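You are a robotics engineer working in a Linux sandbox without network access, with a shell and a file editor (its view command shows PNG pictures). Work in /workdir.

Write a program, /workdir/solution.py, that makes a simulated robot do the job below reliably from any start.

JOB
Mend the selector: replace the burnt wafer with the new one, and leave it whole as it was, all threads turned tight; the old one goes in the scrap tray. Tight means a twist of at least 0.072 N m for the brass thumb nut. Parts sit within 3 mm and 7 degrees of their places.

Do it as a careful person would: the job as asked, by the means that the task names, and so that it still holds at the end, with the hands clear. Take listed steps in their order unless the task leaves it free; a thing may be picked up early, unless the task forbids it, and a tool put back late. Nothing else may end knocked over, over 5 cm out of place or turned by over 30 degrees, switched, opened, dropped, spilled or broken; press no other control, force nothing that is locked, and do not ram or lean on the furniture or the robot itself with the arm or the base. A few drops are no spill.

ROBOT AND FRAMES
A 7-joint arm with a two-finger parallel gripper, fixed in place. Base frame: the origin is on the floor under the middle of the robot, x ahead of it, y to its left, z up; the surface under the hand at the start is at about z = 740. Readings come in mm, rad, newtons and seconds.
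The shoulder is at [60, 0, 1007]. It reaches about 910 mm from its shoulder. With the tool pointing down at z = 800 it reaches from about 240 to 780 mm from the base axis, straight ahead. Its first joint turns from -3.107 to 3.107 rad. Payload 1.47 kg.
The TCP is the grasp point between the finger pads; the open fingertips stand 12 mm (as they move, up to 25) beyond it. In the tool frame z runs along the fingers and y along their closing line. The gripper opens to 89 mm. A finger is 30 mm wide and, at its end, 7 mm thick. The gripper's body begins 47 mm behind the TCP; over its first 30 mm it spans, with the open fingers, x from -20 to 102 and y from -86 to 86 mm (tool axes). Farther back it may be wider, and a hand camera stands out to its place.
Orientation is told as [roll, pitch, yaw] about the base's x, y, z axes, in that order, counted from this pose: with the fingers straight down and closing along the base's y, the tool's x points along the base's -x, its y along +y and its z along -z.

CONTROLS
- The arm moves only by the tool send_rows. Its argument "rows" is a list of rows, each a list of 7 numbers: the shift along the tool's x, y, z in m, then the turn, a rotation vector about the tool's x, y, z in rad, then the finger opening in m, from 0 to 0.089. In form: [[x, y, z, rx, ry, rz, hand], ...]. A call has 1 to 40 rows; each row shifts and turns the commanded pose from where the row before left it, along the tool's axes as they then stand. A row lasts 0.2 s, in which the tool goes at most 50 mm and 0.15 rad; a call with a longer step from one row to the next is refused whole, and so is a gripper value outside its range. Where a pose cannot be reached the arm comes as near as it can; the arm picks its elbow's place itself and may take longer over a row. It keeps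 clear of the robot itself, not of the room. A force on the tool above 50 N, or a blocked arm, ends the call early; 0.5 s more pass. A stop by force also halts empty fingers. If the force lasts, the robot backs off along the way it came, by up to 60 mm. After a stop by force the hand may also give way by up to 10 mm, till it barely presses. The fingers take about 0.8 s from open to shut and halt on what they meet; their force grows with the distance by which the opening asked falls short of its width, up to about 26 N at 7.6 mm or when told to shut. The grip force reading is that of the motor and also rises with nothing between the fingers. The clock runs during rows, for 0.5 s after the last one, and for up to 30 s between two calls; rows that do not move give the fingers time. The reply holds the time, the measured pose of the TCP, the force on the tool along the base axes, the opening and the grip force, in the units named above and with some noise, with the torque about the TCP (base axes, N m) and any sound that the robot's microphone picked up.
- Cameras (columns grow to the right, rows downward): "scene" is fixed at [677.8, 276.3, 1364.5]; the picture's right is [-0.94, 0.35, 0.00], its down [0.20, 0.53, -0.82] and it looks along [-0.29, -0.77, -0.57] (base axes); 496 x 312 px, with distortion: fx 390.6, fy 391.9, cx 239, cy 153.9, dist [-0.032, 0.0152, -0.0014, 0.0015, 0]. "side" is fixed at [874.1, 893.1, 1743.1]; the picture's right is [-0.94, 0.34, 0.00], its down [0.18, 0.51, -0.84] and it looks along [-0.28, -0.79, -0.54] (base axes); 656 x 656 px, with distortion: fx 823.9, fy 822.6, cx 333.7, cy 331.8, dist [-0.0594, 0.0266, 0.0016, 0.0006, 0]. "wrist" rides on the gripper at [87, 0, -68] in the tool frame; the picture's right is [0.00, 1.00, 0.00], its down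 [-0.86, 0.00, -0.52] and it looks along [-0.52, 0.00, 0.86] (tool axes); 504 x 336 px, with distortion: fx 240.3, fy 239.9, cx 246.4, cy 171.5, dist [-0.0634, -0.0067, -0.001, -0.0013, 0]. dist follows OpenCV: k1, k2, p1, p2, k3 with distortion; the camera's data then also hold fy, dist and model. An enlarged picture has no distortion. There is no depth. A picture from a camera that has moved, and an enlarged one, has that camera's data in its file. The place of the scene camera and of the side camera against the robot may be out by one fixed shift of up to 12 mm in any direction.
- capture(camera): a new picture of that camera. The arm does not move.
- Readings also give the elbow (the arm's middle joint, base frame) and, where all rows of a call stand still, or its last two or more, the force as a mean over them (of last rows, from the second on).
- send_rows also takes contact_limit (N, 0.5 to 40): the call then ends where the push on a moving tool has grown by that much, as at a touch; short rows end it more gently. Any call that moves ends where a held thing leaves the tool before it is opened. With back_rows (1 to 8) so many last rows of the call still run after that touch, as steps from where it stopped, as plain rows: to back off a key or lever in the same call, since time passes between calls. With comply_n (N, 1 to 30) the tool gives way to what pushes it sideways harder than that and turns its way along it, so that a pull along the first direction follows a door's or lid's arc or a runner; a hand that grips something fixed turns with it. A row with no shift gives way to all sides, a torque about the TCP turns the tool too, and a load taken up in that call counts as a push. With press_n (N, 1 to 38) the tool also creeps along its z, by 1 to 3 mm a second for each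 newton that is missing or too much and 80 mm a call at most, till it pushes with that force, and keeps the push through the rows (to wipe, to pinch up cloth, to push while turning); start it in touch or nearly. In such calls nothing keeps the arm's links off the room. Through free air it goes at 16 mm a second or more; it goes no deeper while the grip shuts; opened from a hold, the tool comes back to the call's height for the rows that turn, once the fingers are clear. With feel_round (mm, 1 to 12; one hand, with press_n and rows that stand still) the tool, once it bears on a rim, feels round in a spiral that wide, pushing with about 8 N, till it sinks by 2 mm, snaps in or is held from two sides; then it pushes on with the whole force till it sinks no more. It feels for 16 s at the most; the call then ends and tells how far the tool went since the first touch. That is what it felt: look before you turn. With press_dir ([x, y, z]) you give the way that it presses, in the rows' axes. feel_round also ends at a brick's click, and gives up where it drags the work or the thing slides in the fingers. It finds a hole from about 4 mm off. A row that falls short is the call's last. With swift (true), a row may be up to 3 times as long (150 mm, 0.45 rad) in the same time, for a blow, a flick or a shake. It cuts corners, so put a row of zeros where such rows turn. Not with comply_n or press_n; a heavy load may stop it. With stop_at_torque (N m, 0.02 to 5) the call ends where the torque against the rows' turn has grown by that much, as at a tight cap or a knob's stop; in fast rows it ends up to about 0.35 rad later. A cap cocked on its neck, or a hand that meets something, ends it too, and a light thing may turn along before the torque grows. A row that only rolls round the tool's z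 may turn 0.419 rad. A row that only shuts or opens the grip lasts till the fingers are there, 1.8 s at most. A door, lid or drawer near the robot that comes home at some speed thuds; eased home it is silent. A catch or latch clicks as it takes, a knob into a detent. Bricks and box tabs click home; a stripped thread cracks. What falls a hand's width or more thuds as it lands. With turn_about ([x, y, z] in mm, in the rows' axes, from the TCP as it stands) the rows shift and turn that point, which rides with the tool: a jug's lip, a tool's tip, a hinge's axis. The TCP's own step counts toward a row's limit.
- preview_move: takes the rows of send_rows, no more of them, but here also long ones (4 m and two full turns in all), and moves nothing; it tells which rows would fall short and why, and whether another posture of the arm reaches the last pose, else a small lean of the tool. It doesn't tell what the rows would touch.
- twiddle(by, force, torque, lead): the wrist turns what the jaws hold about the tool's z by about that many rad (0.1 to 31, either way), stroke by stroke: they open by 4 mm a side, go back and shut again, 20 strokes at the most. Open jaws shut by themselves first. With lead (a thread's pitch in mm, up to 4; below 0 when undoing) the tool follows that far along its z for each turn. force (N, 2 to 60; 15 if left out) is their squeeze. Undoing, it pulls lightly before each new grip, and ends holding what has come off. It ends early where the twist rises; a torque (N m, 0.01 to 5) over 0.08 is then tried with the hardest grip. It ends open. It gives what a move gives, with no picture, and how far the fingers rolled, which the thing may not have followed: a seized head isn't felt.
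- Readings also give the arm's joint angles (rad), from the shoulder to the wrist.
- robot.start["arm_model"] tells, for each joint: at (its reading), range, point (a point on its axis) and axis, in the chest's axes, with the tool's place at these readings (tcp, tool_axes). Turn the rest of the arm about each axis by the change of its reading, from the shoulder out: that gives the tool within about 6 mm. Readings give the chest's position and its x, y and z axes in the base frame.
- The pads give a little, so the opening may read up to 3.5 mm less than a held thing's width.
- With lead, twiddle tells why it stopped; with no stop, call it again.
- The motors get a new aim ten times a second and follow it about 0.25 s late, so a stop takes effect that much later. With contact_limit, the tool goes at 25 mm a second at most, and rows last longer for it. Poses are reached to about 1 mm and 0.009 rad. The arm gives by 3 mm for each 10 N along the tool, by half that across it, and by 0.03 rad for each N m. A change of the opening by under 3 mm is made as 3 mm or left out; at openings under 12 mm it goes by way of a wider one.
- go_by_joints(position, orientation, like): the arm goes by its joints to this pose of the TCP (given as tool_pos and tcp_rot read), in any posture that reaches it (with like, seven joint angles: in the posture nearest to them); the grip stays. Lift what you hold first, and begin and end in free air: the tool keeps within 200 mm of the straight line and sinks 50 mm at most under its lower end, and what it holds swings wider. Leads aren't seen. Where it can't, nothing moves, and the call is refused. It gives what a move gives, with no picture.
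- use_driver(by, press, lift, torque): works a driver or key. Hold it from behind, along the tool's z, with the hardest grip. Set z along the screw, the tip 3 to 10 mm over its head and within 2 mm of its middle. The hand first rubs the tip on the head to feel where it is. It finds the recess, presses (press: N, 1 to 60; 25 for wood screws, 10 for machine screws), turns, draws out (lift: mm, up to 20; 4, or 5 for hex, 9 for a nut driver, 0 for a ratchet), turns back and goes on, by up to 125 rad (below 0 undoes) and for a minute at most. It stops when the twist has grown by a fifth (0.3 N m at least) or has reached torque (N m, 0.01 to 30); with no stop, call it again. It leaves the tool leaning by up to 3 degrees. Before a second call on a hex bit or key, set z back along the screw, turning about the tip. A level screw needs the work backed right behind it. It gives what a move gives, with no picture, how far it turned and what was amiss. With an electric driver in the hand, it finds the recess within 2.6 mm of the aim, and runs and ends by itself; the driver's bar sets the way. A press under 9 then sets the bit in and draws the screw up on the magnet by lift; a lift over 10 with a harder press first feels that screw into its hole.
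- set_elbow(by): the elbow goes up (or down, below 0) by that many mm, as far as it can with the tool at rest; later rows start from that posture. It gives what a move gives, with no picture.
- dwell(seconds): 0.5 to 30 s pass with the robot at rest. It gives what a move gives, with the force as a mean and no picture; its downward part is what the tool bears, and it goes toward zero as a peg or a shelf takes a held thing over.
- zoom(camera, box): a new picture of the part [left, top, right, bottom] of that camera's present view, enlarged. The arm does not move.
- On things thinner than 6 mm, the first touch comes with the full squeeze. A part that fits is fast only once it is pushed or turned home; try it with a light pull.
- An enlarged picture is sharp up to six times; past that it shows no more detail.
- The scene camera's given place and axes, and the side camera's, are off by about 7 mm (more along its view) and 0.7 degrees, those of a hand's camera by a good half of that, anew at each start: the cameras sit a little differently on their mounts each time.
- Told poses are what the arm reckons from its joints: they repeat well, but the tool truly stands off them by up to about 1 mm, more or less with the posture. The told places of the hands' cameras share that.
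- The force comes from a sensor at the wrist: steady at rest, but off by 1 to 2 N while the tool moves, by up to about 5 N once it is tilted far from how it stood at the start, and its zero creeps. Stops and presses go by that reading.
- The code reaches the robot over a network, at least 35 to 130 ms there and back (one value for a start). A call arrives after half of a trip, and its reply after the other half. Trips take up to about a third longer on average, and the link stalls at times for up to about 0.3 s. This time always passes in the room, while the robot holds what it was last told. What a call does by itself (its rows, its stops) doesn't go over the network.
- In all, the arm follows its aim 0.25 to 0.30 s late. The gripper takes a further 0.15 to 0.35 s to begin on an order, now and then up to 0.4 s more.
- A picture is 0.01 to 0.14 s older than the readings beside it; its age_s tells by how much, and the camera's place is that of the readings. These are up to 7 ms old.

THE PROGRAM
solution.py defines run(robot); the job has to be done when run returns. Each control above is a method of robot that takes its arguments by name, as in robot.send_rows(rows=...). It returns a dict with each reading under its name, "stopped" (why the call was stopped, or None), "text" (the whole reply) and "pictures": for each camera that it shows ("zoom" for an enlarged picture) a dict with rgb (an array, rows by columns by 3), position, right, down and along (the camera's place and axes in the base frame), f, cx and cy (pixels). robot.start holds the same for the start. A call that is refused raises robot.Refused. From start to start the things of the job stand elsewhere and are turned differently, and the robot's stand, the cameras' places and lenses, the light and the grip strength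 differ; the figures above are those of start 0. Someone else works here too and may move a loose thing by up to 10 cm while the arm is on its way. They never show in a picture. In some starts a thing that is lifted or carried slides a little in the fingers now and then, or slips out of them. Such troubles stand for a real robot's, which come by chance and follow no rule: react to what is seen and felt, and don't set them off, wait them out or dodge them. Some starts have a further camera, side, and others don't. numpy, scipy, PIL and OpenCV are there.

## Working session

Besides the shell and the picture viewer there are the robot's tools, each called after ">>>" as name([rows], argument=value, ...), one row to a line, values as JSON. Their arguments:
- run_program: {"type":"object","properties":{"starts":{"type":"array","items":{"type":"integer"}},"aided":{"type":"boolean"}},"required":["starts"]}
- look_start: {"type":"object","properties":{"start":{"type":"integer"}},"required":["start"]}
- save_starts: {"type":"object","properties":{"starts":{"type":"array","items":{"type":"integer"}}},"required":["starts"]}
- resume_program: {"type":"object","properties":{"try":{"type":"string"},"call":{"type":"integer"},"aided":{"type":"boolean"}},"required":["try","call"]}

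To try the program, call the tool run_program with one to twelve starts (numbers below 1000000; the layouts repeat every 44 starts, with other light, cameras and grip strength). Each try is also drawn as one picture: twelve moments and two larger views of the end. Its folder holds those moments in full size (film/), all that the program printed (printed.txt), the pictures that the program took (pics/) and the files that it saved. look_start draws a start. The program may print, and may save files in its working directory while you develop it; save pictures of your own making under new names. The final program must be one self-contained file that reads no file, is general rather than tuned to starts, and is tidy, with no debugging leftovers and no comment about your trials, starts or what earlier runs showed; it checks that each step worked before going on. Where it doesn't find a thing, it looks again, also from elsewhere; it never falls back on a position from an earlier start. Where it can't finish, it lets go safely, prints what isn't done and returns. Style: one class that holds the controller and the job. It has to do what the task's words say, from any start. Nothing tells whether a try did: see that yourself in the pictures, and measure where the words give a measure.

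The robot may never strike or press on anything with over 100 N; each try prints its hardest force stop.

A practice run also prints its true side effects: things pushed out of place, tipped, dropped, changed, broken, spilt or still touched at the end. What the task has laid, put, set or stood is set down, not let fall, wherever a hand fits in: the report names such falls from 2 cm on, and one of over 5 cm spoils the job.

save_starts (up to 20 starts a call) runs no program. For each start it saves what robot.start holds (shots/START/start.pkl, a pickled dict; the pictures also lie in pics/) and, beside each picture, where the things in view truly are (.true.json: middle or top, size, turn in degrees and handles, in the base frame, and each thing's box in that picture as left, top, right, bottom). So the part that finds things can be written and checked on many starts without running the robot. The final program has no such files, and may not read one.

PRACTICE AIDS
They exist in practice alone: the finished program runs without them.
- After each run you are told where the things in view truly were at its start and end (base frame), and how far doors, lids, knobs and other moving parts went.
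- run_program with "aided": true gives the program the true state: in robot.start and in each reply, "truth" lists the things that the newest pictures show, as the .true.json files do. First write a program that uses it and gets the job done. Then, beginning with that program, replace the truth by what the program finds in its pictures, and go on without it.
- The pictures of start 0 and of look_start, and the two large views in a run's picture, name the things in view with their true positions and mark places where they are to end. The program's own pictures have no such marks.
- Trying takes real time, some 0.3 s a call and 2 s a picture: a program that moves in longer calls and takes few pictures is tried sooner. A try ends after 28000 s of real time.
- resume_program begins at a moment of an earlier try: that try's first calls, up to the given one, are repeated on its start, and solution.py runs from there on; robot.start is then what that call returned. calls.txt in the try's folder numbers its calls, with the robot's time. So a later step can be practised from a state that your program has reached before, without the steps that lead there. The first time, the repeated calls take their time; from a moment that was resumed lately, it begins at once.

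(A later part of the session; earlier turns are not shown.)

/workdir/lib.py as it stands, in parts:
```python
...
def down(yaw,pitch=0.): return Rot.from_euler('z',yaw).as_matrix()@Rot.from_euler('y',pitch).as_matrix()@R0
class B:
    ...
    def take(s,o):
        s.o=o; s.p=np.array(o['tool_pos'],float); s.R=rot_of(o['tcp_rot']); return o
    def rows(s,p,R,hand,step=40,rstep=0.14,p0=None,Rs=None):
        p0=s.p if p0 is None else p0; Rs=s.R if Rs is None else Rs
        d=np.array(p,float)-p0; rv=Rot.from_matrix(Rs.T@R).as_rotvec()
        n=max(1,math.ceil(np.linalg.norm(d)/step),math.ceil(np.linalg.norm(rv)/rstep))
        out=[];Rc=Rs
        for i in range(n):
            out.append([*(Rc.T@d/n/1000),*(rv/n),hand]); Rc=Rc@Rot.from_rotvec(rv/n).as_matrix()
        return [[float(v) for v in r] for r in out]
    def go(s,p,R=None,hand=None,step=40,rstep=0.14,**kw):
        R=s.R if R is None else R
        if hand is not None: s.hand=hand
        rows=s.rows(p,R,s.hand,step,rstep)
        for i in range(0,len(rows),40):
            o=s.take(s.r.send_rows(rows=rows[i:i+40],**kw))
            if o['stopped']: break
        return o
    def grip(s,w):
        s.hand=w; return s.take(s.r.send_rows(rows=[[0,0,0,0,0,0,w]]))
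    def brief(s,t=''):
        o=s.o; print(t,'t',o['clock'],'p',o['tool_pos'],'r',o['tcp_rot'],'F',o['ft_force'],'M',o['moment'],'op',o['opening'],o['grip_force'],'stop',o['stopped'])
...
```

View /workdir/m1.png

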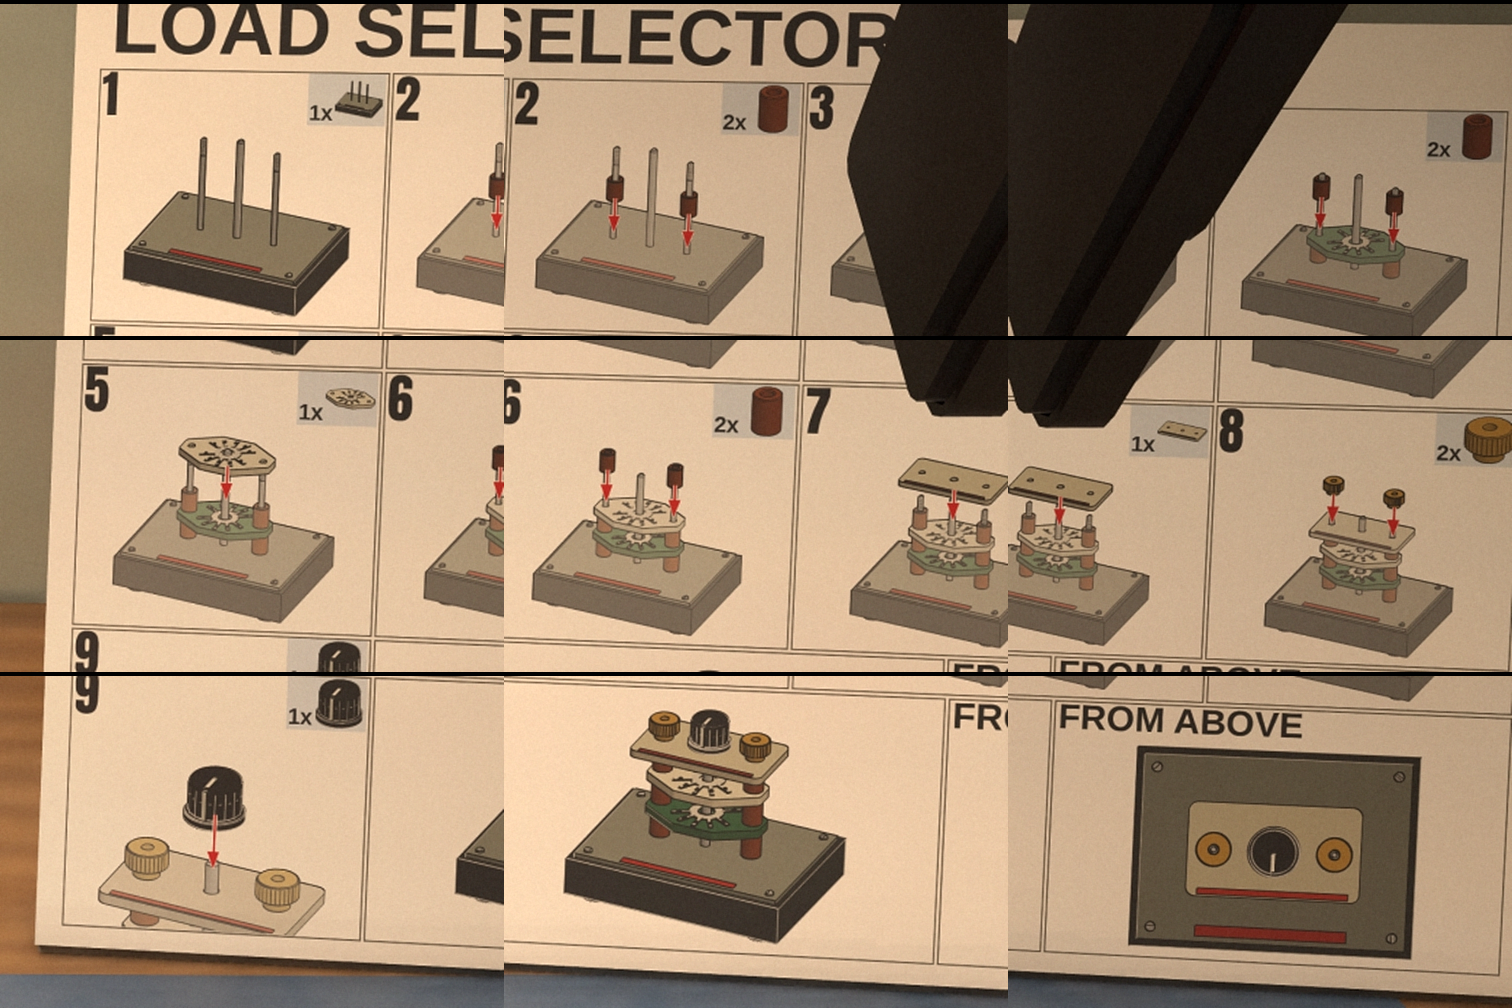

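View /workdir/m2.png

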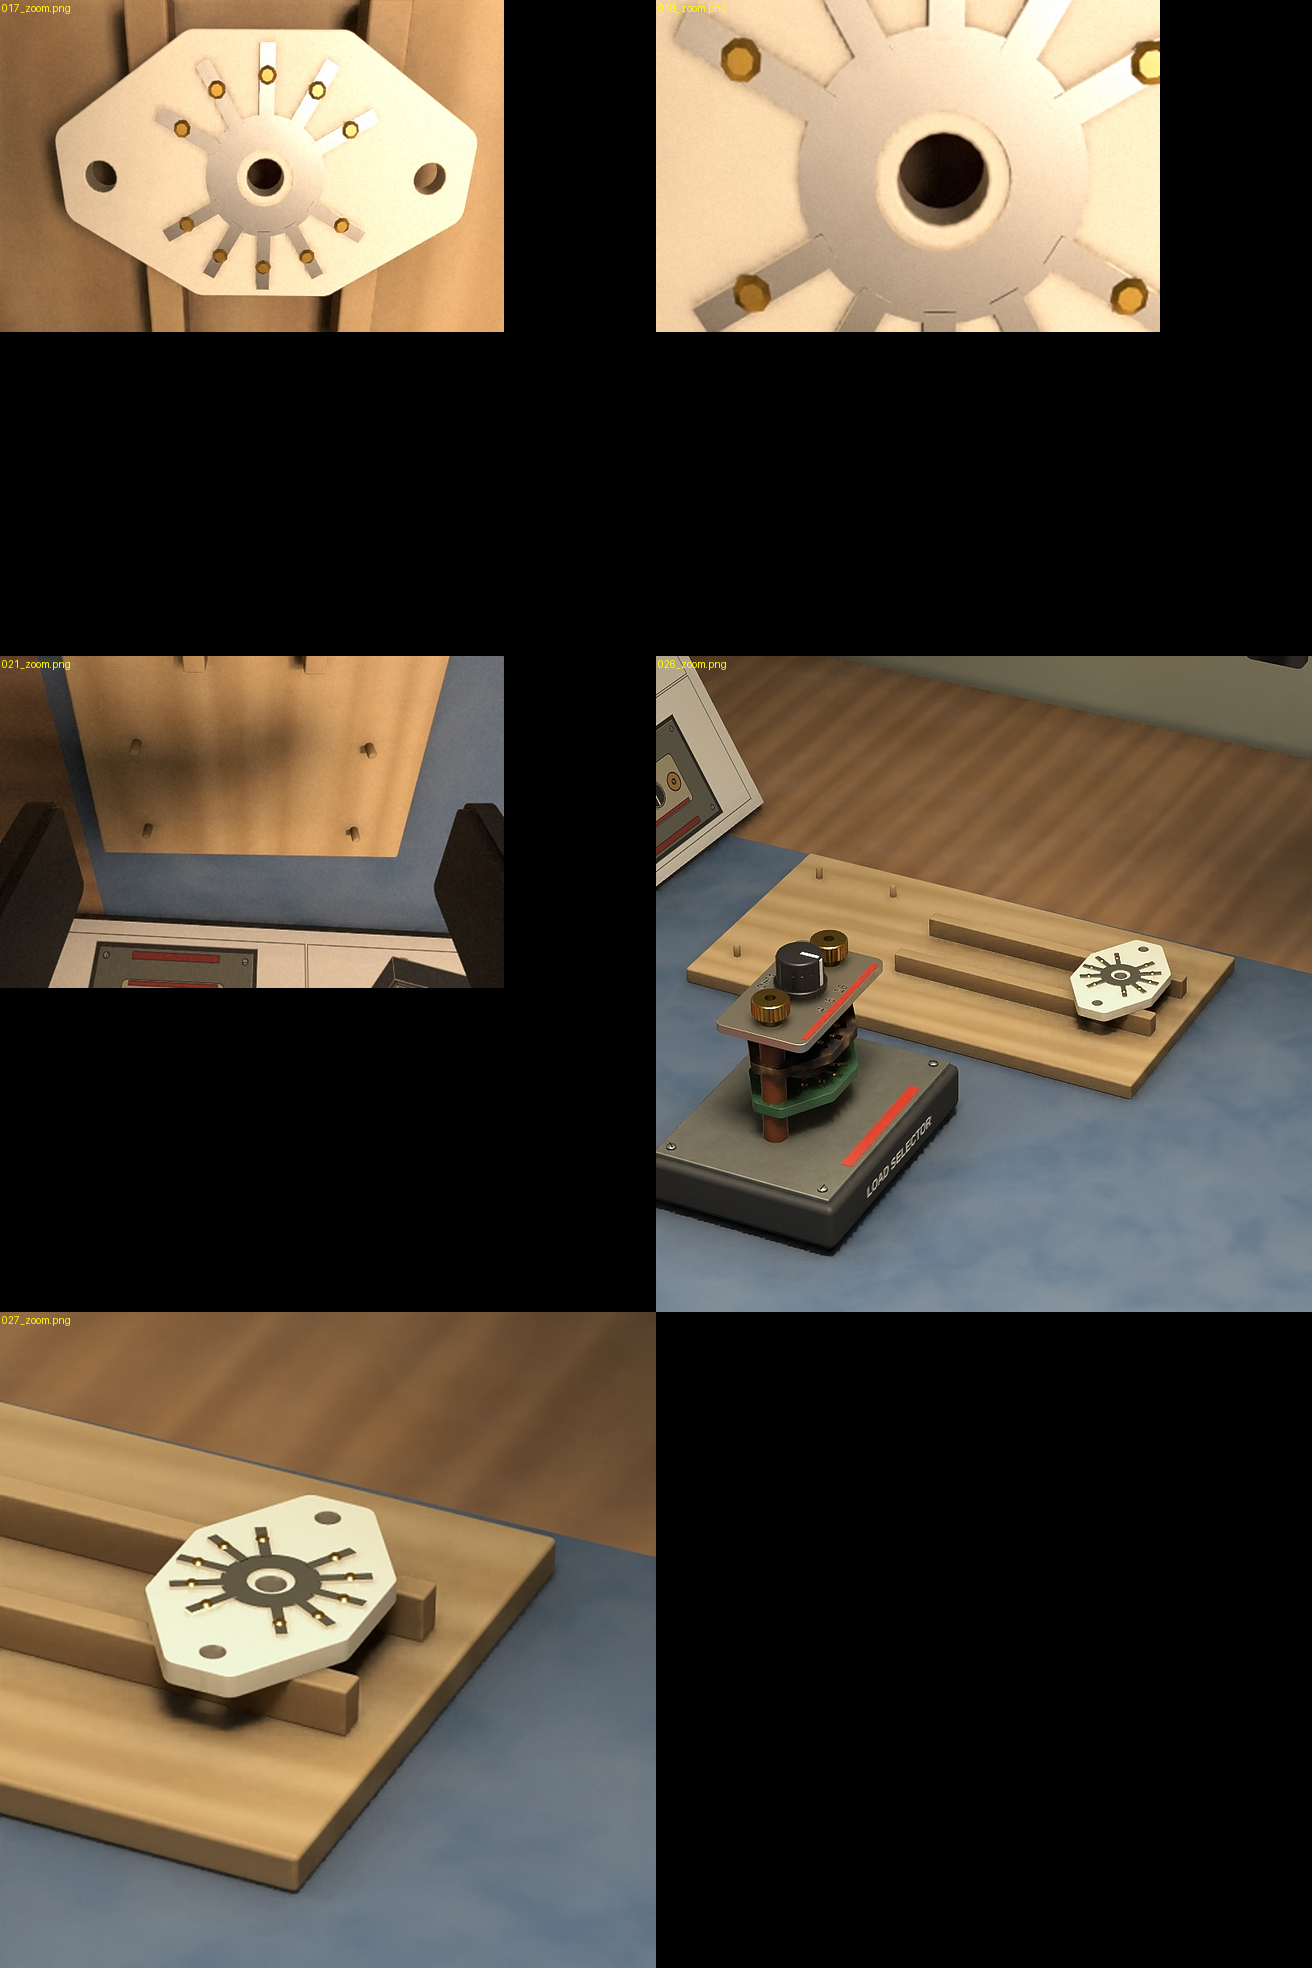

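```bash
cd /workdir; cat > body.py <<'E'
def run(robot):
    b=B(robot)
    c=np.array([477.3,-477.3,850]); yaw=math.radians(-45)
    f=np.array([math.cos(yaw),math.sin(yaw),0]); l=np.array([-f[1],f[0],0])
    R=down(yaw+math.pi/2)
    P=c-200*f; P[2]=900
    b.go(P,R); b.brief('arrive'); print(P)
    for i in range(3):
        b.take(robot.send_rows(rows=[[0,0,0,0,0,0,0.089]])); b.brief('zero')
    for i in range(4):
        b.go(P,R); b.brief('corr')
    for i in range(6):
        b.take(robot.send_rows(rows=[[0.0002,0,0,0,0,0,0.089]])); b.brief('x+.2')
    for i in range(6):
        b.take(robot.send_rows(rows=[[-0.0002,0,0,0,0,0,0.089]])); b.brief('x-.2')
    for i in range(4):
        b.take(robot.send_rows(rows=[[0,0,0,0.002,0,0,0.089]])); b.brief('rx+.002')
    b.take(robot.dwell(seconds=2)); b.brief('dwell')
    for w in (0.089,0.07,0.05,0.03,0.018,0.012,0.0):
        P[2]=775
        b.go(P,R,hand=w); b.grip(w); b.brief('w %g'%w)
        robot.capture(camera='wrist')
        P[2]=745
        b.go(P,R,step=2,contact_limit=3); b.brief('touch')
        b.take(robot.dwell(seconds=0.5)); b.brief('dwell')
    print(b.o['text'])
    P[2]=900; b.go(P,R)
    for d in (720,730,760):
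        Q=np.array([60,0,790])+d*f
        print(d,robot.preview_move(rows=b.rows(Q,R,0.089,step=4000,rstep=3))['text'])
E
cat lib.py body.py > solution.py
```

```text
(no output)
```

>>> run_program(starts=[0], aided=true)

```text
start 0: the program ran to its end; ended at 63 s after 64 calls; force stops 0; side effects: none; picture: runs/006_start0/film.png
truly, at the start (base frame, mm): switch spacer middle [500.0, -455.0, 783.0], turned -135.0 degrees; switch spacer middle [500.0, -455.0, 807.0], turned -135.0 degrees; switch spacer middle [500.0, -455.0, 831.0], turned -135.0 degrees; green wafer middle [477.0, -477.0, 795.0], turned -135.0 degrees; new wafer middle [269.0, -551.0, 765.0], turned -136.0 degrees; scale plate middle [477.0, -477.0, 842.0], turned -135.0 degrees; brass thumb nut middle [500.0, -455.0, 852.0], turned -135.0 degrees; brass thumb nut middle [455.0, -500.0, 852.0], turned -135.0 degrees; selector knob middle [477.0, -477.0, 858.0], turned -135.0 degrees; burnt wafer middle [477.0, -477.0, 819.0], turned -135.0 degrees; scrap top [684.0, -359.0, 744.0], turned -155.0 degrees; parking board middle [339.0, -622.0, 751.0], turned -136.0 degrees
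truly, at the end (base frame, mm): switch spacer middle [500.0, -455.0, 783.0], turned -135.0 degrees; switch spacer middle [455.0, -500.0, 783.0], turned -135.0 degrees; switch spacer middle [500.0, -455.0, 807.0], turned -135.0 degrees; switch spacer middle [455.0, -500.0, 807.0], turned -135.0 degrees; switch spacer middle [500.0, -455.0, 831.0], turned -135.0 degrees; switch spacer middle [455.0, -500.0, 831.0], turned -135.0 degrees; green wafer middle [477.0, -477.0, 795.0], turned -135.0 degrees; new wafer middle [269.0, -551.0, 765.0], turned -136.0 degrees; scale plate middle [477.0, -477.0, 842.0], turned -135.0 degrees; brass thumb nut middle [500.0, -455.0, 852.0], turned -135.0 degrees; brass thumb nut middle [455.0, -500.0, 852.0], turned -135.0 degrees; selector knob middle [477.0, -477.0, 858.0], turned -135.0 degrees; burnt wafer middle [477.0, -477.0, 819.0], turned -135.0 degrees; scrap top [684.0, -359.0, 744.0], turned -155.0 degrees; selector base middle [477.0, -477.0, 800.0], turned -135.0 degrees; parking board middle [339.0, -622.0, 751.0], turned -136.0 degrees
ar along as the tool got
dwell t 45.7 p [335.8, -336.1, 764.9] r [0.0, 0.0, 0.787] F [0.2, 0.2, 0.0] M [-0.02, 0.02, 0.01] op 29.9 0.0 stop None
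w 0.018 t 47.8 p [335.7, -335.9, 774.5] r [0.0, 0.0, 0.787] F [0.2, -0.1, 0.1] M [0.02, 0.02, 0.01] op 17.9 0.0 stop None
touch t 49.8 p [335.8, -336.0, 765.3] r [0.0, 0.0, 0.778] F [0.3, -0.3, 0.8] M [0.05, 0.06, 0.0] op 17.9 0.0 stop stopped in row 7: the force on the tool changed by as much as was asked; the commanded pose now lies on the row's line, as far along as the tool got
dwell t 50.9 p [335.7, -335.8, 765.3] r [0.0, 0.0, 0.778] F [-0.1, -0.1, 0.0] M [0.02, -0.02, 0.01] op 17.9 0.0 stop None
w 0.012 t 53.0 p [335.6, -335.6, 774.8] r [0.0, 0.0, 0.787] F [0.2, -0.1, -0.2] M [0.01, 0.03, 0.01] op 12.0 0.0 stop None
touch t 55.0 p [335.7, -336.0, 765.1] r [0.0, 0.0, 0.787] F [0.1, 0.0, 0.0] M [0.0, 0.01, 0.01] op 12.0 0.1 stop stopped in row 7: the force on the tool changed by as much as was asked; the commanded pose now lies on the row's line, as far along as the tool got
dwell t 56.0 p [335.7, -336.0, 765.1] r [0.0, 0.0, 0.787] F [0.2, 0.2, 0.1] M [-0.02, 0.03, 0.01] op 12.0 0.0 stop None
w 0 t 58.1 p [336.3, -335.1, 775.3] r [0.0, 0.0, 0.787] F [0.5, 0.1, -0.2] M [-0.01, 0.07, 0.0] op 0.0 21.1 stop None
touch t 60.2 p [335.6, -336.0, 764.4] r [0.0, 0.0, 0.787] F [0.5, -0.1, 0.1] M [0.02, 0.07, 0.0] op 0.0 21.2 stop stopped in row 8: the force on the tool changed by as much as was asked; the commanded pose now lies on the row's line, as far along as the tool got
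dwell t 61.3 p [335.6, -335.9, 764.4] r [0.0, 0.0, 0.787] F [0.5, 0.0, -0.1] M [0.01, 0.08, 0.0] op 0.0 21.2 stop None
clock: 61.3
tool_pos: [335.6, -335.9, 764.4]
tcp_rot: [0.0, 0.0, 0.787]
ft_force: [0.5, 0.0, -0.1]
mean force: [0.55, -0.12, 0.05]
moment: [0.01, 0.08, 0.0]
opening: 0.0
grip_force: 21.2
joint angles: [-1.052, 0.271, 0.161, 2.381, -0.089, 0.496, 1.536]
elbow: [131.0, -107.0, 1276.2]
chest position: [0.1, -0.0, 1007.1]
chest axes: [[1.0, 0.0, 0.0], [0.0, 1.0, 0.0], [0.0, 0.0, 1.0]]
720 every row is in reach
730 would fall short: row 1 (row 1: the arm is stretched; short by 7.0 mm and 0.0 rad; no clear posture reaches the last pose from here; it does with the tool turned by [-0.192, -0.192, 0.0] rad about the base axes)
760 would fall short: row 1 (row 1: the arm is stretched; short by 39.0 mm and 0.0 rad; no clear posture reaches the last pose from here; it does with the tool turned by [-0.367, -0.367, 0.0] rad about the base axes)
```

```bash
cd /workdir; cat $(ls -d runs/* | tail -1)/printed.txt
```

```text
arrive t 2.1 p [336.3, -335.3, 899.7] r [0.002, -0.003, 0.787] F [0.2, -0.2, -0.3] M [0.01, 0.05, 0.01] op 88.9 0.0 stop None
[ 335.87864376 -335.87864376  900.        ]
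zero t 2.9 p [335.9, -335.9, 900.2] r [0.0, -0.002, 0.785] F [0.4, -0.2, 0.1] M [0.02, 0.06, 0.01] op 88.9 0.0 stop None
zero t 3.7 p [335.9, -335.9, 900.3] r [0.0, -0.002, 0.785] F [0.4, 0.0, 0.0] M [-0.01, 0.05, 0.01] op 88.9 0.0 stop None
zero t 4.4 p [335.9, -335.9, 900.3] r [0.0, -0.002, 0.785] F [0.5, -0.1, 0.0] M [0.01, 0.07, 0.01] op 88.9 0.0 stop None
corr t 5.2 p [335.9, -335.9, 900.3] r [0.0, -0.002, 0.787] F [0.3, 0.0, -0.2] M [0.0, 0.05, 0.01] op 88.9 0.0 stop None
corr t 6.0 p [336.0, -335.7, 900.3] r [-0.004, 0.005, 0.787] F [0.3, -0.1, 0.1] M [0.01, 0.05, 0.02] op 88.9 0.0 stop None
corr t 6.8 p [335.8, -335.7, 899.0] r [0.002, -0.002, 0.785] F [0.2, 0.0, 0.2] M [0.0, 0.03, 0.01] op 88.9 0.0 stop None
corr t 7.6 p [335.9, -335.9, 900.3] r [0.0, -0.002, 0.787] F [0.3, -0.1, 0.5] M [0.01, 0.04, 0.0] op 88.9 0.1 stop None
x+.2 t 8.3 p [335.9, -335.8, 900.2] r [0.0, -0.002, 0.787] F [0.1, 0.0, 0.4] M [-0.01, 0.01, 0.01] op 88.9 0.0 stop None
x+.2 t 9.1 p [335.3, -336.8, 900.3] r [0.0, -0.002, 0.787] F [0.1, -0.1, 0.3] M [0.02, 0.01, 0.0] op 88.9 0.1 stop None
x+.2 t 9.9 p [335.4, -336.7, 900.2] r [0.0, -0.002, 0.787] F [0.0, -0.2, 0.3] M [0.03, 0.0, 0.01] op 88.9 0.1 stop None
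x+.2 t 10.7 p [335.4, -336.7, 900.2] r [0.0, -0.002, 0.787] F [0.0, -0.2, 0.2] M [0.03, -0.01, 0.0] op 88.9 0.1 stop None
x+.2 t 11.4 p [335.4, -336.7, 900.2] r [0.0, -0.002, 0.787] F [0.3, -0.2, 0.3] M [0.03, 0.03, 0.0] op 88.9 0.1 stop None
x+.2 t 12.2 p [335.4, -336.7, 900.2] r [0.0, -0.002, 0.787] F [0.2, -0.3, 0.2] M [0.04, 0.02, 0.0] op 88.9 0.1 stop None
x-.2 t 13.0 p [335.4, -336.7, 900.2] r [0.0, -0.002, 0.787] F [0.3, -0.2, 0.4] M [0.02, 0.04, 0.0] op 88.9 0.1 stop None
x-.2 t 13.8 p [335.4, -336.7, 900.2] r [0.0, -0.002, 0.787] F [0.4, -0.2, 0.4] M [0.02, 0.06, 0.0] op 88.9 0.2 stop None
x-.2 t 14.6 p [335.4, -336.7, 900.2] r [0.0, -0.002, 0.787] F [0.2, -0.2, 0.2] M [0.03, 0.02, 0.0] op 88.9 0.1 stop None
x-.2 t 15.4 p [335.4, -336.7, 900.2] r [0.0, -0.002, 0.787] F [0.3, -0.3, 0.2] M [0.04, 0.03, 0.0] op 88.9 0.0 stop None
x-.2 t 16.1 p [335.4, -336.7, 900.2] r [0.0, -0.002, 0.787] F [0.1, -0.2, 0.2] M [0.04, 0.01, 0.01] op 88.9 0.0 stop None
x-.2 t 16.9 p [335.9, -335.5, 900.2] r [0.0, -0.002, 0.787] F [0.2, -0.4, 0.4] M [0.05, 0.03, 0.01] op 88.9 0.0 stop None
rx+.002 t 17.7 p [335.9, -335.6, 900.2] r [0.0, -0.002, 0.787] F [0.2, -0.5, 0.3] M [0.07, 0.03, 0.01] op 88.9 0.1 stop None
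rx+.002 t 18.5 p [335.9, -335.6, 900.2] r [0.0, -0.002, 0.787] F [0.4, -0.4, 0.1] M [0.06, 0.04, 0.01] op 88.9 0.1 stop None
rx+.002 t 19.3 p [335.8, -335.6, 900.2] r [0.0, -0.002, 0.787] F [0.2, -0.3, 0.1] M [0.04, 0.03, 0.01] op 88.9 0.0 stop None
rx+.002 t 20.0 p [335.9, -335.6, 900.2] r [0.0, -0.002, 0.787] F [0.3, -0.3, 0.2] M [0.05, 0.03, 0.01] op 88.9 0.1 stop None
dwell t 22.6 p [335.9, -335.6, 900.2] r [0.0, -0.002, 0.787] F [0.5, -0.5, 0.3] M [0.08, 0.06, 0.01] op 88.9 0.1 stop None
w 0.089 t 24.8 p [336.0, -336.8, 775.0] r [-0.007, 0.002, 0.787] F [0.3, -0.3, 0.0] M [0.04, 0.04, 0.0] op 88.9 0.0 stop None
touch t 28.1 p [336.0, -335.9, 752.5] r [-0.004, 0.002, 0.779] F [-0.1, -0.1, 0.8] M [0.06, 0.02, 0.0] op 88.9 0.0 stop stopped in row 14: the force on the tool changed by as much as was asked; the commanded pose now lies on the row's line, as far along as the tool got
dwell t 29.2 p [336.0, -335.9, 752.6] r [-0.005, 0.002, 0.779] F [0.0, 0.2, 0.6] M [0.02, 0.02, 0.01] op 88.9 0.0 stop None
w 0.07 t 31.3 p [335.3, -336.1, 775.2] r [0.007, -0.003, 0.787] F [0.5, 0.0, 0.1] M [0.02, 0.08, 0.01] op 69.9 0.0 stop None
touch t 34.1 p [335.2, -336.2, 758.7] r [0.002, -0.002, 0.787] F [0.5, 0.3, 0.3] M [-0.09, 0.04, 0.01] op 69.9 0.2 stop stopped in row 11: the force on the tool changed by as much as was asked; the commanded pose now lies on the row's line, as far along as the tool got
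dwell t 35.1 p [335.4, -336.2, 758.8] r [0.003, -0.002, 0.787] F [0.2, 0.3, 0.2] M [-0.03, 0.03, 0.0] op 69.9 0.1 stop None
w 0.05 t 37.2 p [335.6, -336.0, 774.8] r [-0.002, 0.0, 0.778] F [0.6, -0.1, -0.2] M [0.02, 0.09, 0.0] op 49.9 0.0 stop None
touch t 39.5 p [335.9, -336.1, 763.0] r [0.0, 0.0, 0.787] F [0.4, -0.4, 0.7] M [0.05, 0.06, 0.0] op 49.9 0.1 stop stopped in row 8: the force on the tool changed by as much as was asked; the commanded pose now lies on the row's line, as far along as the tool got
dwell t 40.5 p [335.9, -336.1, 763.0] r [0.0, 0.0, 0.787] F [0.6, -0.3, 0.3] M [0.05, 0.07, 0.01] op 49.9 0.0 stop None
w 0.03 t 42.6 p [335.5, -335.9, 775.0] r [0.0, 0.0, 0.787] F [0.4, 0.2, -0.2] M [-0.04, 0.07, -0.01] op 29.9 0.1 stop None
touch t 44.7 p [335.8, -336.1, 764.9] r [0.0, 0.0, 0.787] F [0.1, 0.2, 0.2] M [-0.01, 0.02, 0.0] op 29.9 0.1 stop stopped in row 7: the force on the tool changed by as much as was asked; the commanded pose now lies on the row's line, as far along as the tool got
dwell t 45.7 p [335.8, -336.1, 764.9] r [0.0, 0.0, 0.787] F [0.2, 0.2, 0.0] M [-0.02, 0.02, 0.01] op 29.9 0.0 stop None
w 0.018 t 47.8 p [335.7, -335.9, 774.5] r [0.0, 0.0, 0.787] F [0.2, -0.1, 0.1] M [0.02, 0.02, 0.01] op 17.9 0.0 stop None
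touch t 49.8 p [335.8, -336.0, 765.3] r [0.0, 0.0, 0.778] F [0.3, -0.3, 0.8] M [0.05, 0.06, 0.0] op 17.9 0.0 stop stopped in row 7: the force on the tool changed by as much as was asked; the commanded pose now lies on the row's line, as far along as the tool got
dwell t 50.9 p [335.7, -335.8, 765.3] r [0.0, 0.0, 0.778] F [-0.1, -0.1, 0.0] M [0.02, -0.02, 0.01] op 17.9 0.0 stop None
w 0.012 t 53.0 p [335.6, -335.6, 774.8] r [0.0, 0.0, 0.787] F [0.2, -0.1, -0.2] M [0.01, 0.03, 0.01] op 12.0 0.0 stop None
touch t 55.0 p [335.7, -336.0, 765.1] r [0.0, 0.0, 0.787] F [0.1, 0.0, 0.0] M [0.0, 0.01, 0.01] op 12.0 0.1 stop stopped in row 7: the force on the tool changed by as much as was asked; the commanded pose now lies on the row's line, as far along as the tool got
dwell t 56.0 p [335.7, -336.0, 765.1] r [0.0, 0.0, 0.787] F [0.2, 0.2, 0.1] M [-0.02, 0.03, 0.01] op 12.0 0.0 stop None
w 0 t 58.1 p [336.3, -335.1, 775.3] r [0.0, 0.0, 0.787] F [0.5, 0.1, -0.2] M [-0.01, 0.07, 0.0] op 0.0 21.1 stop None
touch t 60.2 p [335.6, -336.0, 764.4] r [0.0, 0.0, 0.787] F [0.5, -0.1, 0.1] M [0.02, 0.07, 0.0] op 0.0 21.2 stop stopped in row 8: the force on the tool changed by as much as was asked; the commanded pose now lies on the row's line, as far along as the tool got
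dwell t 61.3 p [335.6, -335.9, 764.4] r [0.0, 0.0, 0.787] F [0.5, 0.0, -0.1] M [0.01, 0.08, 0.0] op 0.0 21.2 stop None
clock: 61.3
tool_pos: [335.6, -335.9, 764.4]
tcp_rot: [0.0, 0.0, 0.787]
ft_force: [0.5, 0.0, -0.1]
mean force: [0.55, -0.12, 0.05]
moment: [0.01, 0.08, 0.0]
opening: 0.0
grip_force: 21.2
joint angles: [-1.052, 0.271, 0.161, 2.381, -0.089, 0.496, 1.536]
elbow: [131.0, -107.0, 1276.2]
chest position: [0.1, -0.0, 1007.1]
chest axes: [[1.0, 0.0, 0.0], [0.0, 1.0, 0.0], [0.0, 0.0, 1.0]]
720 every row is in reach
730 would fall short: row 1 (row 1: the arm is stretched; short by 7.0 mm and 0.0 rad; no clear posture reaches the last pose from here; it does with the tool turned by [-0.192, -0.192, 0.0] rad about the base axes)
760 would fall short: row 1 (row 1: the arm is stretched; short by 39.0 mm and 0.0 rad; no clear posture reaches the last pose from here; it does with the tool turned by [-0.367, -0.367, 0.0] rad about the base axes)
```

```bash
cd /workdir; cat > body.py <<'E'
def run(robot):
    b=B(robot)
    c=np.array([477.3,-477.3,850]); yaw=math.radians(-45)
    f=np.array([math.cos(yaw),math.sin(yaw),0]); l=np.array([-f[1],f[0],0])
    R=down(yaw+math.pi/2)
    cp=b.p.copy(); cR=b.R.copy()
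    def mv(P,R,step=40,z=0,t='',**kw):
        nonlocal cp,cR
        rows=b.rows(P,R,0.03,step,0.14,cp,cR)+[[0,0,0,0,0,0,0.03]]*z
        o=b.take(robot.send_rows(rows=rows,**kw)); cp=np.array(P,float); cR=R
        e=b.p-cp; er=Rot.from_matrix(b.R@R.T).as_rotvec()
        print(f"{t:10s} t{o['clock']:6.1f} e f,l,z {e@f:5.2f} {e@l:5.2f} {e[2]:5.2f}  r {er@f*1e3:5.1f} {er@l*1e3:5.1f} {er[2]*1e3:5.1f}",o['joint angles'],o['stopped'] or '')
    P=c.copy(); P[2]=920
    mv(P,R,t='arrive')
    for i in range(2): mv(P,R,t='zero')
    rng=np.random.default_rng(0)
    for k in range(8):
        d=rng.normal(size=3)*[25,25,8]
        mv(P+d,R,t='away'); mv(P,R,t='back')
        mv(P,R,t='zero');mv(P,R,t='zero')
    for k in range(4):
        d=rng.normal(size=3)*[25,25,8]
        mv(P+d,R,t='away'); mv(P,R,z=3,t='back+3z')
        b.take(robot.dwell(seconds=1)); print(b.p-P)
    for k in range(3):
        mv(P+[0,0,20],R,t='up'); mv(P,R,step=2,t='slowdown')
        mv(P,R,t='zero')
    for k in range(3):
        mv(P+[0,0,20],R,t='up'); mv(P,R,step=5,t='cl down',contact_limit=5)
        mv(P,R,t='zero')
    for k in range(12): mv(P+f*0.3*k,R,t='f%.1f'%(0.3*k))
    for k in range(12): mv(P+f*3.3+l*0.3*k,R,t='l%.1f'%(0.3*k))
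    for k in range(12): mv(P+f*3.3+l*3.3-np.array([0,0,1.0*k]),R,t='z%.1f'%(k))
E
cat lib.py body.py > solution.py
```

```text
(no output)
```

>>> run_program(starts=[0], aided=true)

```text
start 0: the program ran to its end; ended at 98 s after 101 calls; force stops 0; side effects: none; picture: runs/007_start0/film.png
truly, at the start (base frame, mm): switch spacer middle [500.0, -455.0, 783.0], turned -135.0 degrees; switch spacer middle [500.0, -455.0, 807.0], turned -135.0 degrees; switch spacer middle [500.0, -455.0, 831.0], turned -135.0 degrees; green wafer middle [477.0, -477.0, 795.0], turned -135.0 degrees; new wafer middle [269.0, -551.0, 765.0], turned -136.0 degrees; scale plate middle [477.0, -477.0, 842.0], turned -135.0 degrees; brass thumb nut middle [500.0, -455.0, 852.0], turned -135.0 degrees; brass thumb nut middle [455.0, -500.0, 852.0], turned -135.0 degrees; selector knob middle [477.0, -477.0, 858.0], turned -135.0 degrees; burnt wafer middle [477.0, -477.0, 819.0], turned -135.0 degrees; scrap top [684.0, -359.0, 744.0], turned -155.0 degrees; parking board middle [339.0, -622.0, 751.0], turned -136.0 degrees
truly, at the end (base frame, mm): switch spacer middle [500.0, -455.0, 783.0], turned -135.0 degrees; switch spacer middle [500.0, -455.0, 807.0], turned -135.0 degrees; switch spacer middle [500.0, -455.0, 831.0], turned -135.0 degrees; green wafer middle [477.0, -477.0, 795.0], turned -135.0 degrees; new wafer middle [269.0, -551.0, 765.0], turned -136.0 degrees; scale plate middle [477.0, -477.0, 842.0], turned -135.0 degrees; brass thumb nut middle [500.0, -455.0, 852.0], turned -135.0 degrees; brass thumb nut middle [455.0, -500.0, 852.0], turned -135.0 degrees; selector knob middle [477.0, -477.0, 858.0], turned -135.0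 degrees; burnt wafer middle [477.0, -477.0, 819.0], turned -135.0 degrees; scrap top [684.0, -359.0, 744.0], turned -155.0 degrees; selector base middle [477.0, -477.0, 800.0], turned -135.0 degrees; parking board middle [339.0, -622.0, 751.0], turned -136.0 degrees; scrap tray middle [684.0, -359.0, 752.0], turned -155.0 degrees; selector leaflet middle [611.0, -788.0, 873.0], turned -139.0 degrees
222, 1.592] 
l0.9       t  82.1 e f,l,z  0.09  0.51 -0.10  r   2.0  -0.0  -3.4 [-1.023, 0.635, 0.251, 1.306, -0.157, 1.22, 1.593] 
l1.2       t  82.9 e f,l,z  0.16  0.14  0.10  r   2.0  -0.0  -3.4 [-1.025, 0.635, 0.251, 1.306, -0.157, 1.22, 1.593] 
l1.5       t  83.7 e f,l,z  0.09 -0.23  0.10  r   2.0  -0.0  -3.4 [-1.025, 0.635, 0.251, 1.306, -0.157, 1.22, 1.593] 
l1.8       t  84.4 e f,l,z  0.09 -0.53  0.10  r   2.0  -0.0  -3.4 [-1.025, 0.635, 0.251, 1.306, -0.157, 1.22, 1.593] 
l2.1       t  85.2 e f,l,z  0.45  0.52  0.20  r   2.0  -0.0  -3.4 [-1.021, 0.637, 0.251, 1.302, -0.157, 1.222, 1.595] 
l2.4       t  86.0 e f,l,z  0.38  0.15  0.00  r   2.0  -0.0  -3.4 [-1.021, 0.637, 0.251, 1.302, -0.157, 1.222, 1.595] 
l2.7       t  86.8 e f,l,z  0.38 -0.15  0.10  r   2.0  -0.0  -3.4 [-1.021, 0.637, 0.251, 1.302, -0.157, 1.222, 1.595] 
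l3.0       t  87.6 e f,l,z  0.38 -0.45  0.10  r   2.0  -0.0  -3.4 [-1.021, 0.637, 0.251, 1.302, -0.157, 1.222, 1.595] 
l3.3       t  88.3 e f,l,z -0.05  0.24  0.00  r   2.0  -0.0  -3.4 [-1.021, 0.635, 0.251, 1.306, -0.157, 1.22, 1.597] 
z0.0       t  89.1 e f,l,z  0.02  0.16  0.10  r   2.0  -0.0  -3.4 [-1.021, 0.635, 0.251, 1.306, -0.157, 1.22, 1.597] 
z1.0       t  89.9 e f,l,z  0.09 -0.05 -0.20  r   2.0  -0.0  -3.4 [-1.021, 0.635, 0.251, 1.307, -0.157, 1.218, 1.597] 
z2.0       t  90.7 e f,l,z -0.05  0.24 -0.20  r   2.0  -0.0  -3.4 [-1.021, 0.637, 0.251, 1.311, -0.157, 1.215, 1.597] 
z3.0       t  91.5 e f,l,z -0.05 -0.05 -0.30  r   2.0  -0.0  -3.4 [-1.021, 0.637, 0.251, 1.312, -0.157, 1.213, 1.597] 
z4.0       t  92.2 e f,l,z -0.19  0.24 -0.40  r   2.0  -0.0  -3.4 [-1.021, 0.637, 0.25, 1.314, -0.157, 1.21, 1.597] 
z5.0       t  93.0 e f,l,z  0.02  0.02 -0.40  r   2.0  -0.0  -3.4 [-1.021, 0.637, 0.25, 1.318, -0.157, 1.206, 1.597] 
z6.0       t  93.8 e f,l,z -0.12  0.16 -0.50  r   2.0  -0.0  -3.4 [-1.019, 0.639, 0.25, 1.319, -0.157, 1.204, 1.597] 
z7.0       t  94.6 e f,l,z -0.12  0.16  0.40  r   2.0  -0.0  -3.4 [-1.021, 0.639, 0.25, 1.319, -0.157, 1.204, 1.597] 
z8.0       t  95.4 e f,l,z  0.09  0.09 -0.20  r   2.0  -0.0  -3.4 [-1.019, 0.641, 0.25, 1.321, -0.157, 1.199, 1.597] 
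z9.0       t  96.1 e f,l,z -0.12  0.16 -0.60  r   2.0  -0.0  -3.4 [-1.019, 0.641, 0.248, 1.325, -0.157, 1.197, 1.597] 
z10.0      t  96.9 e f,l,z  0.09 -0.05 -0.40  r   2.0  -0.0  -3.4 [-1.019, 0.641, 0.248, 1.326, -0.157, 1.194, 1.599] 
z11.0      t  97.7 e f,l,z -0.12  0.16 -0.20  r   2.0  -0.0  -3.4 [-1.019, 0.642, 0.248, 1.326, -0.157, 1.192, 1.599]
```

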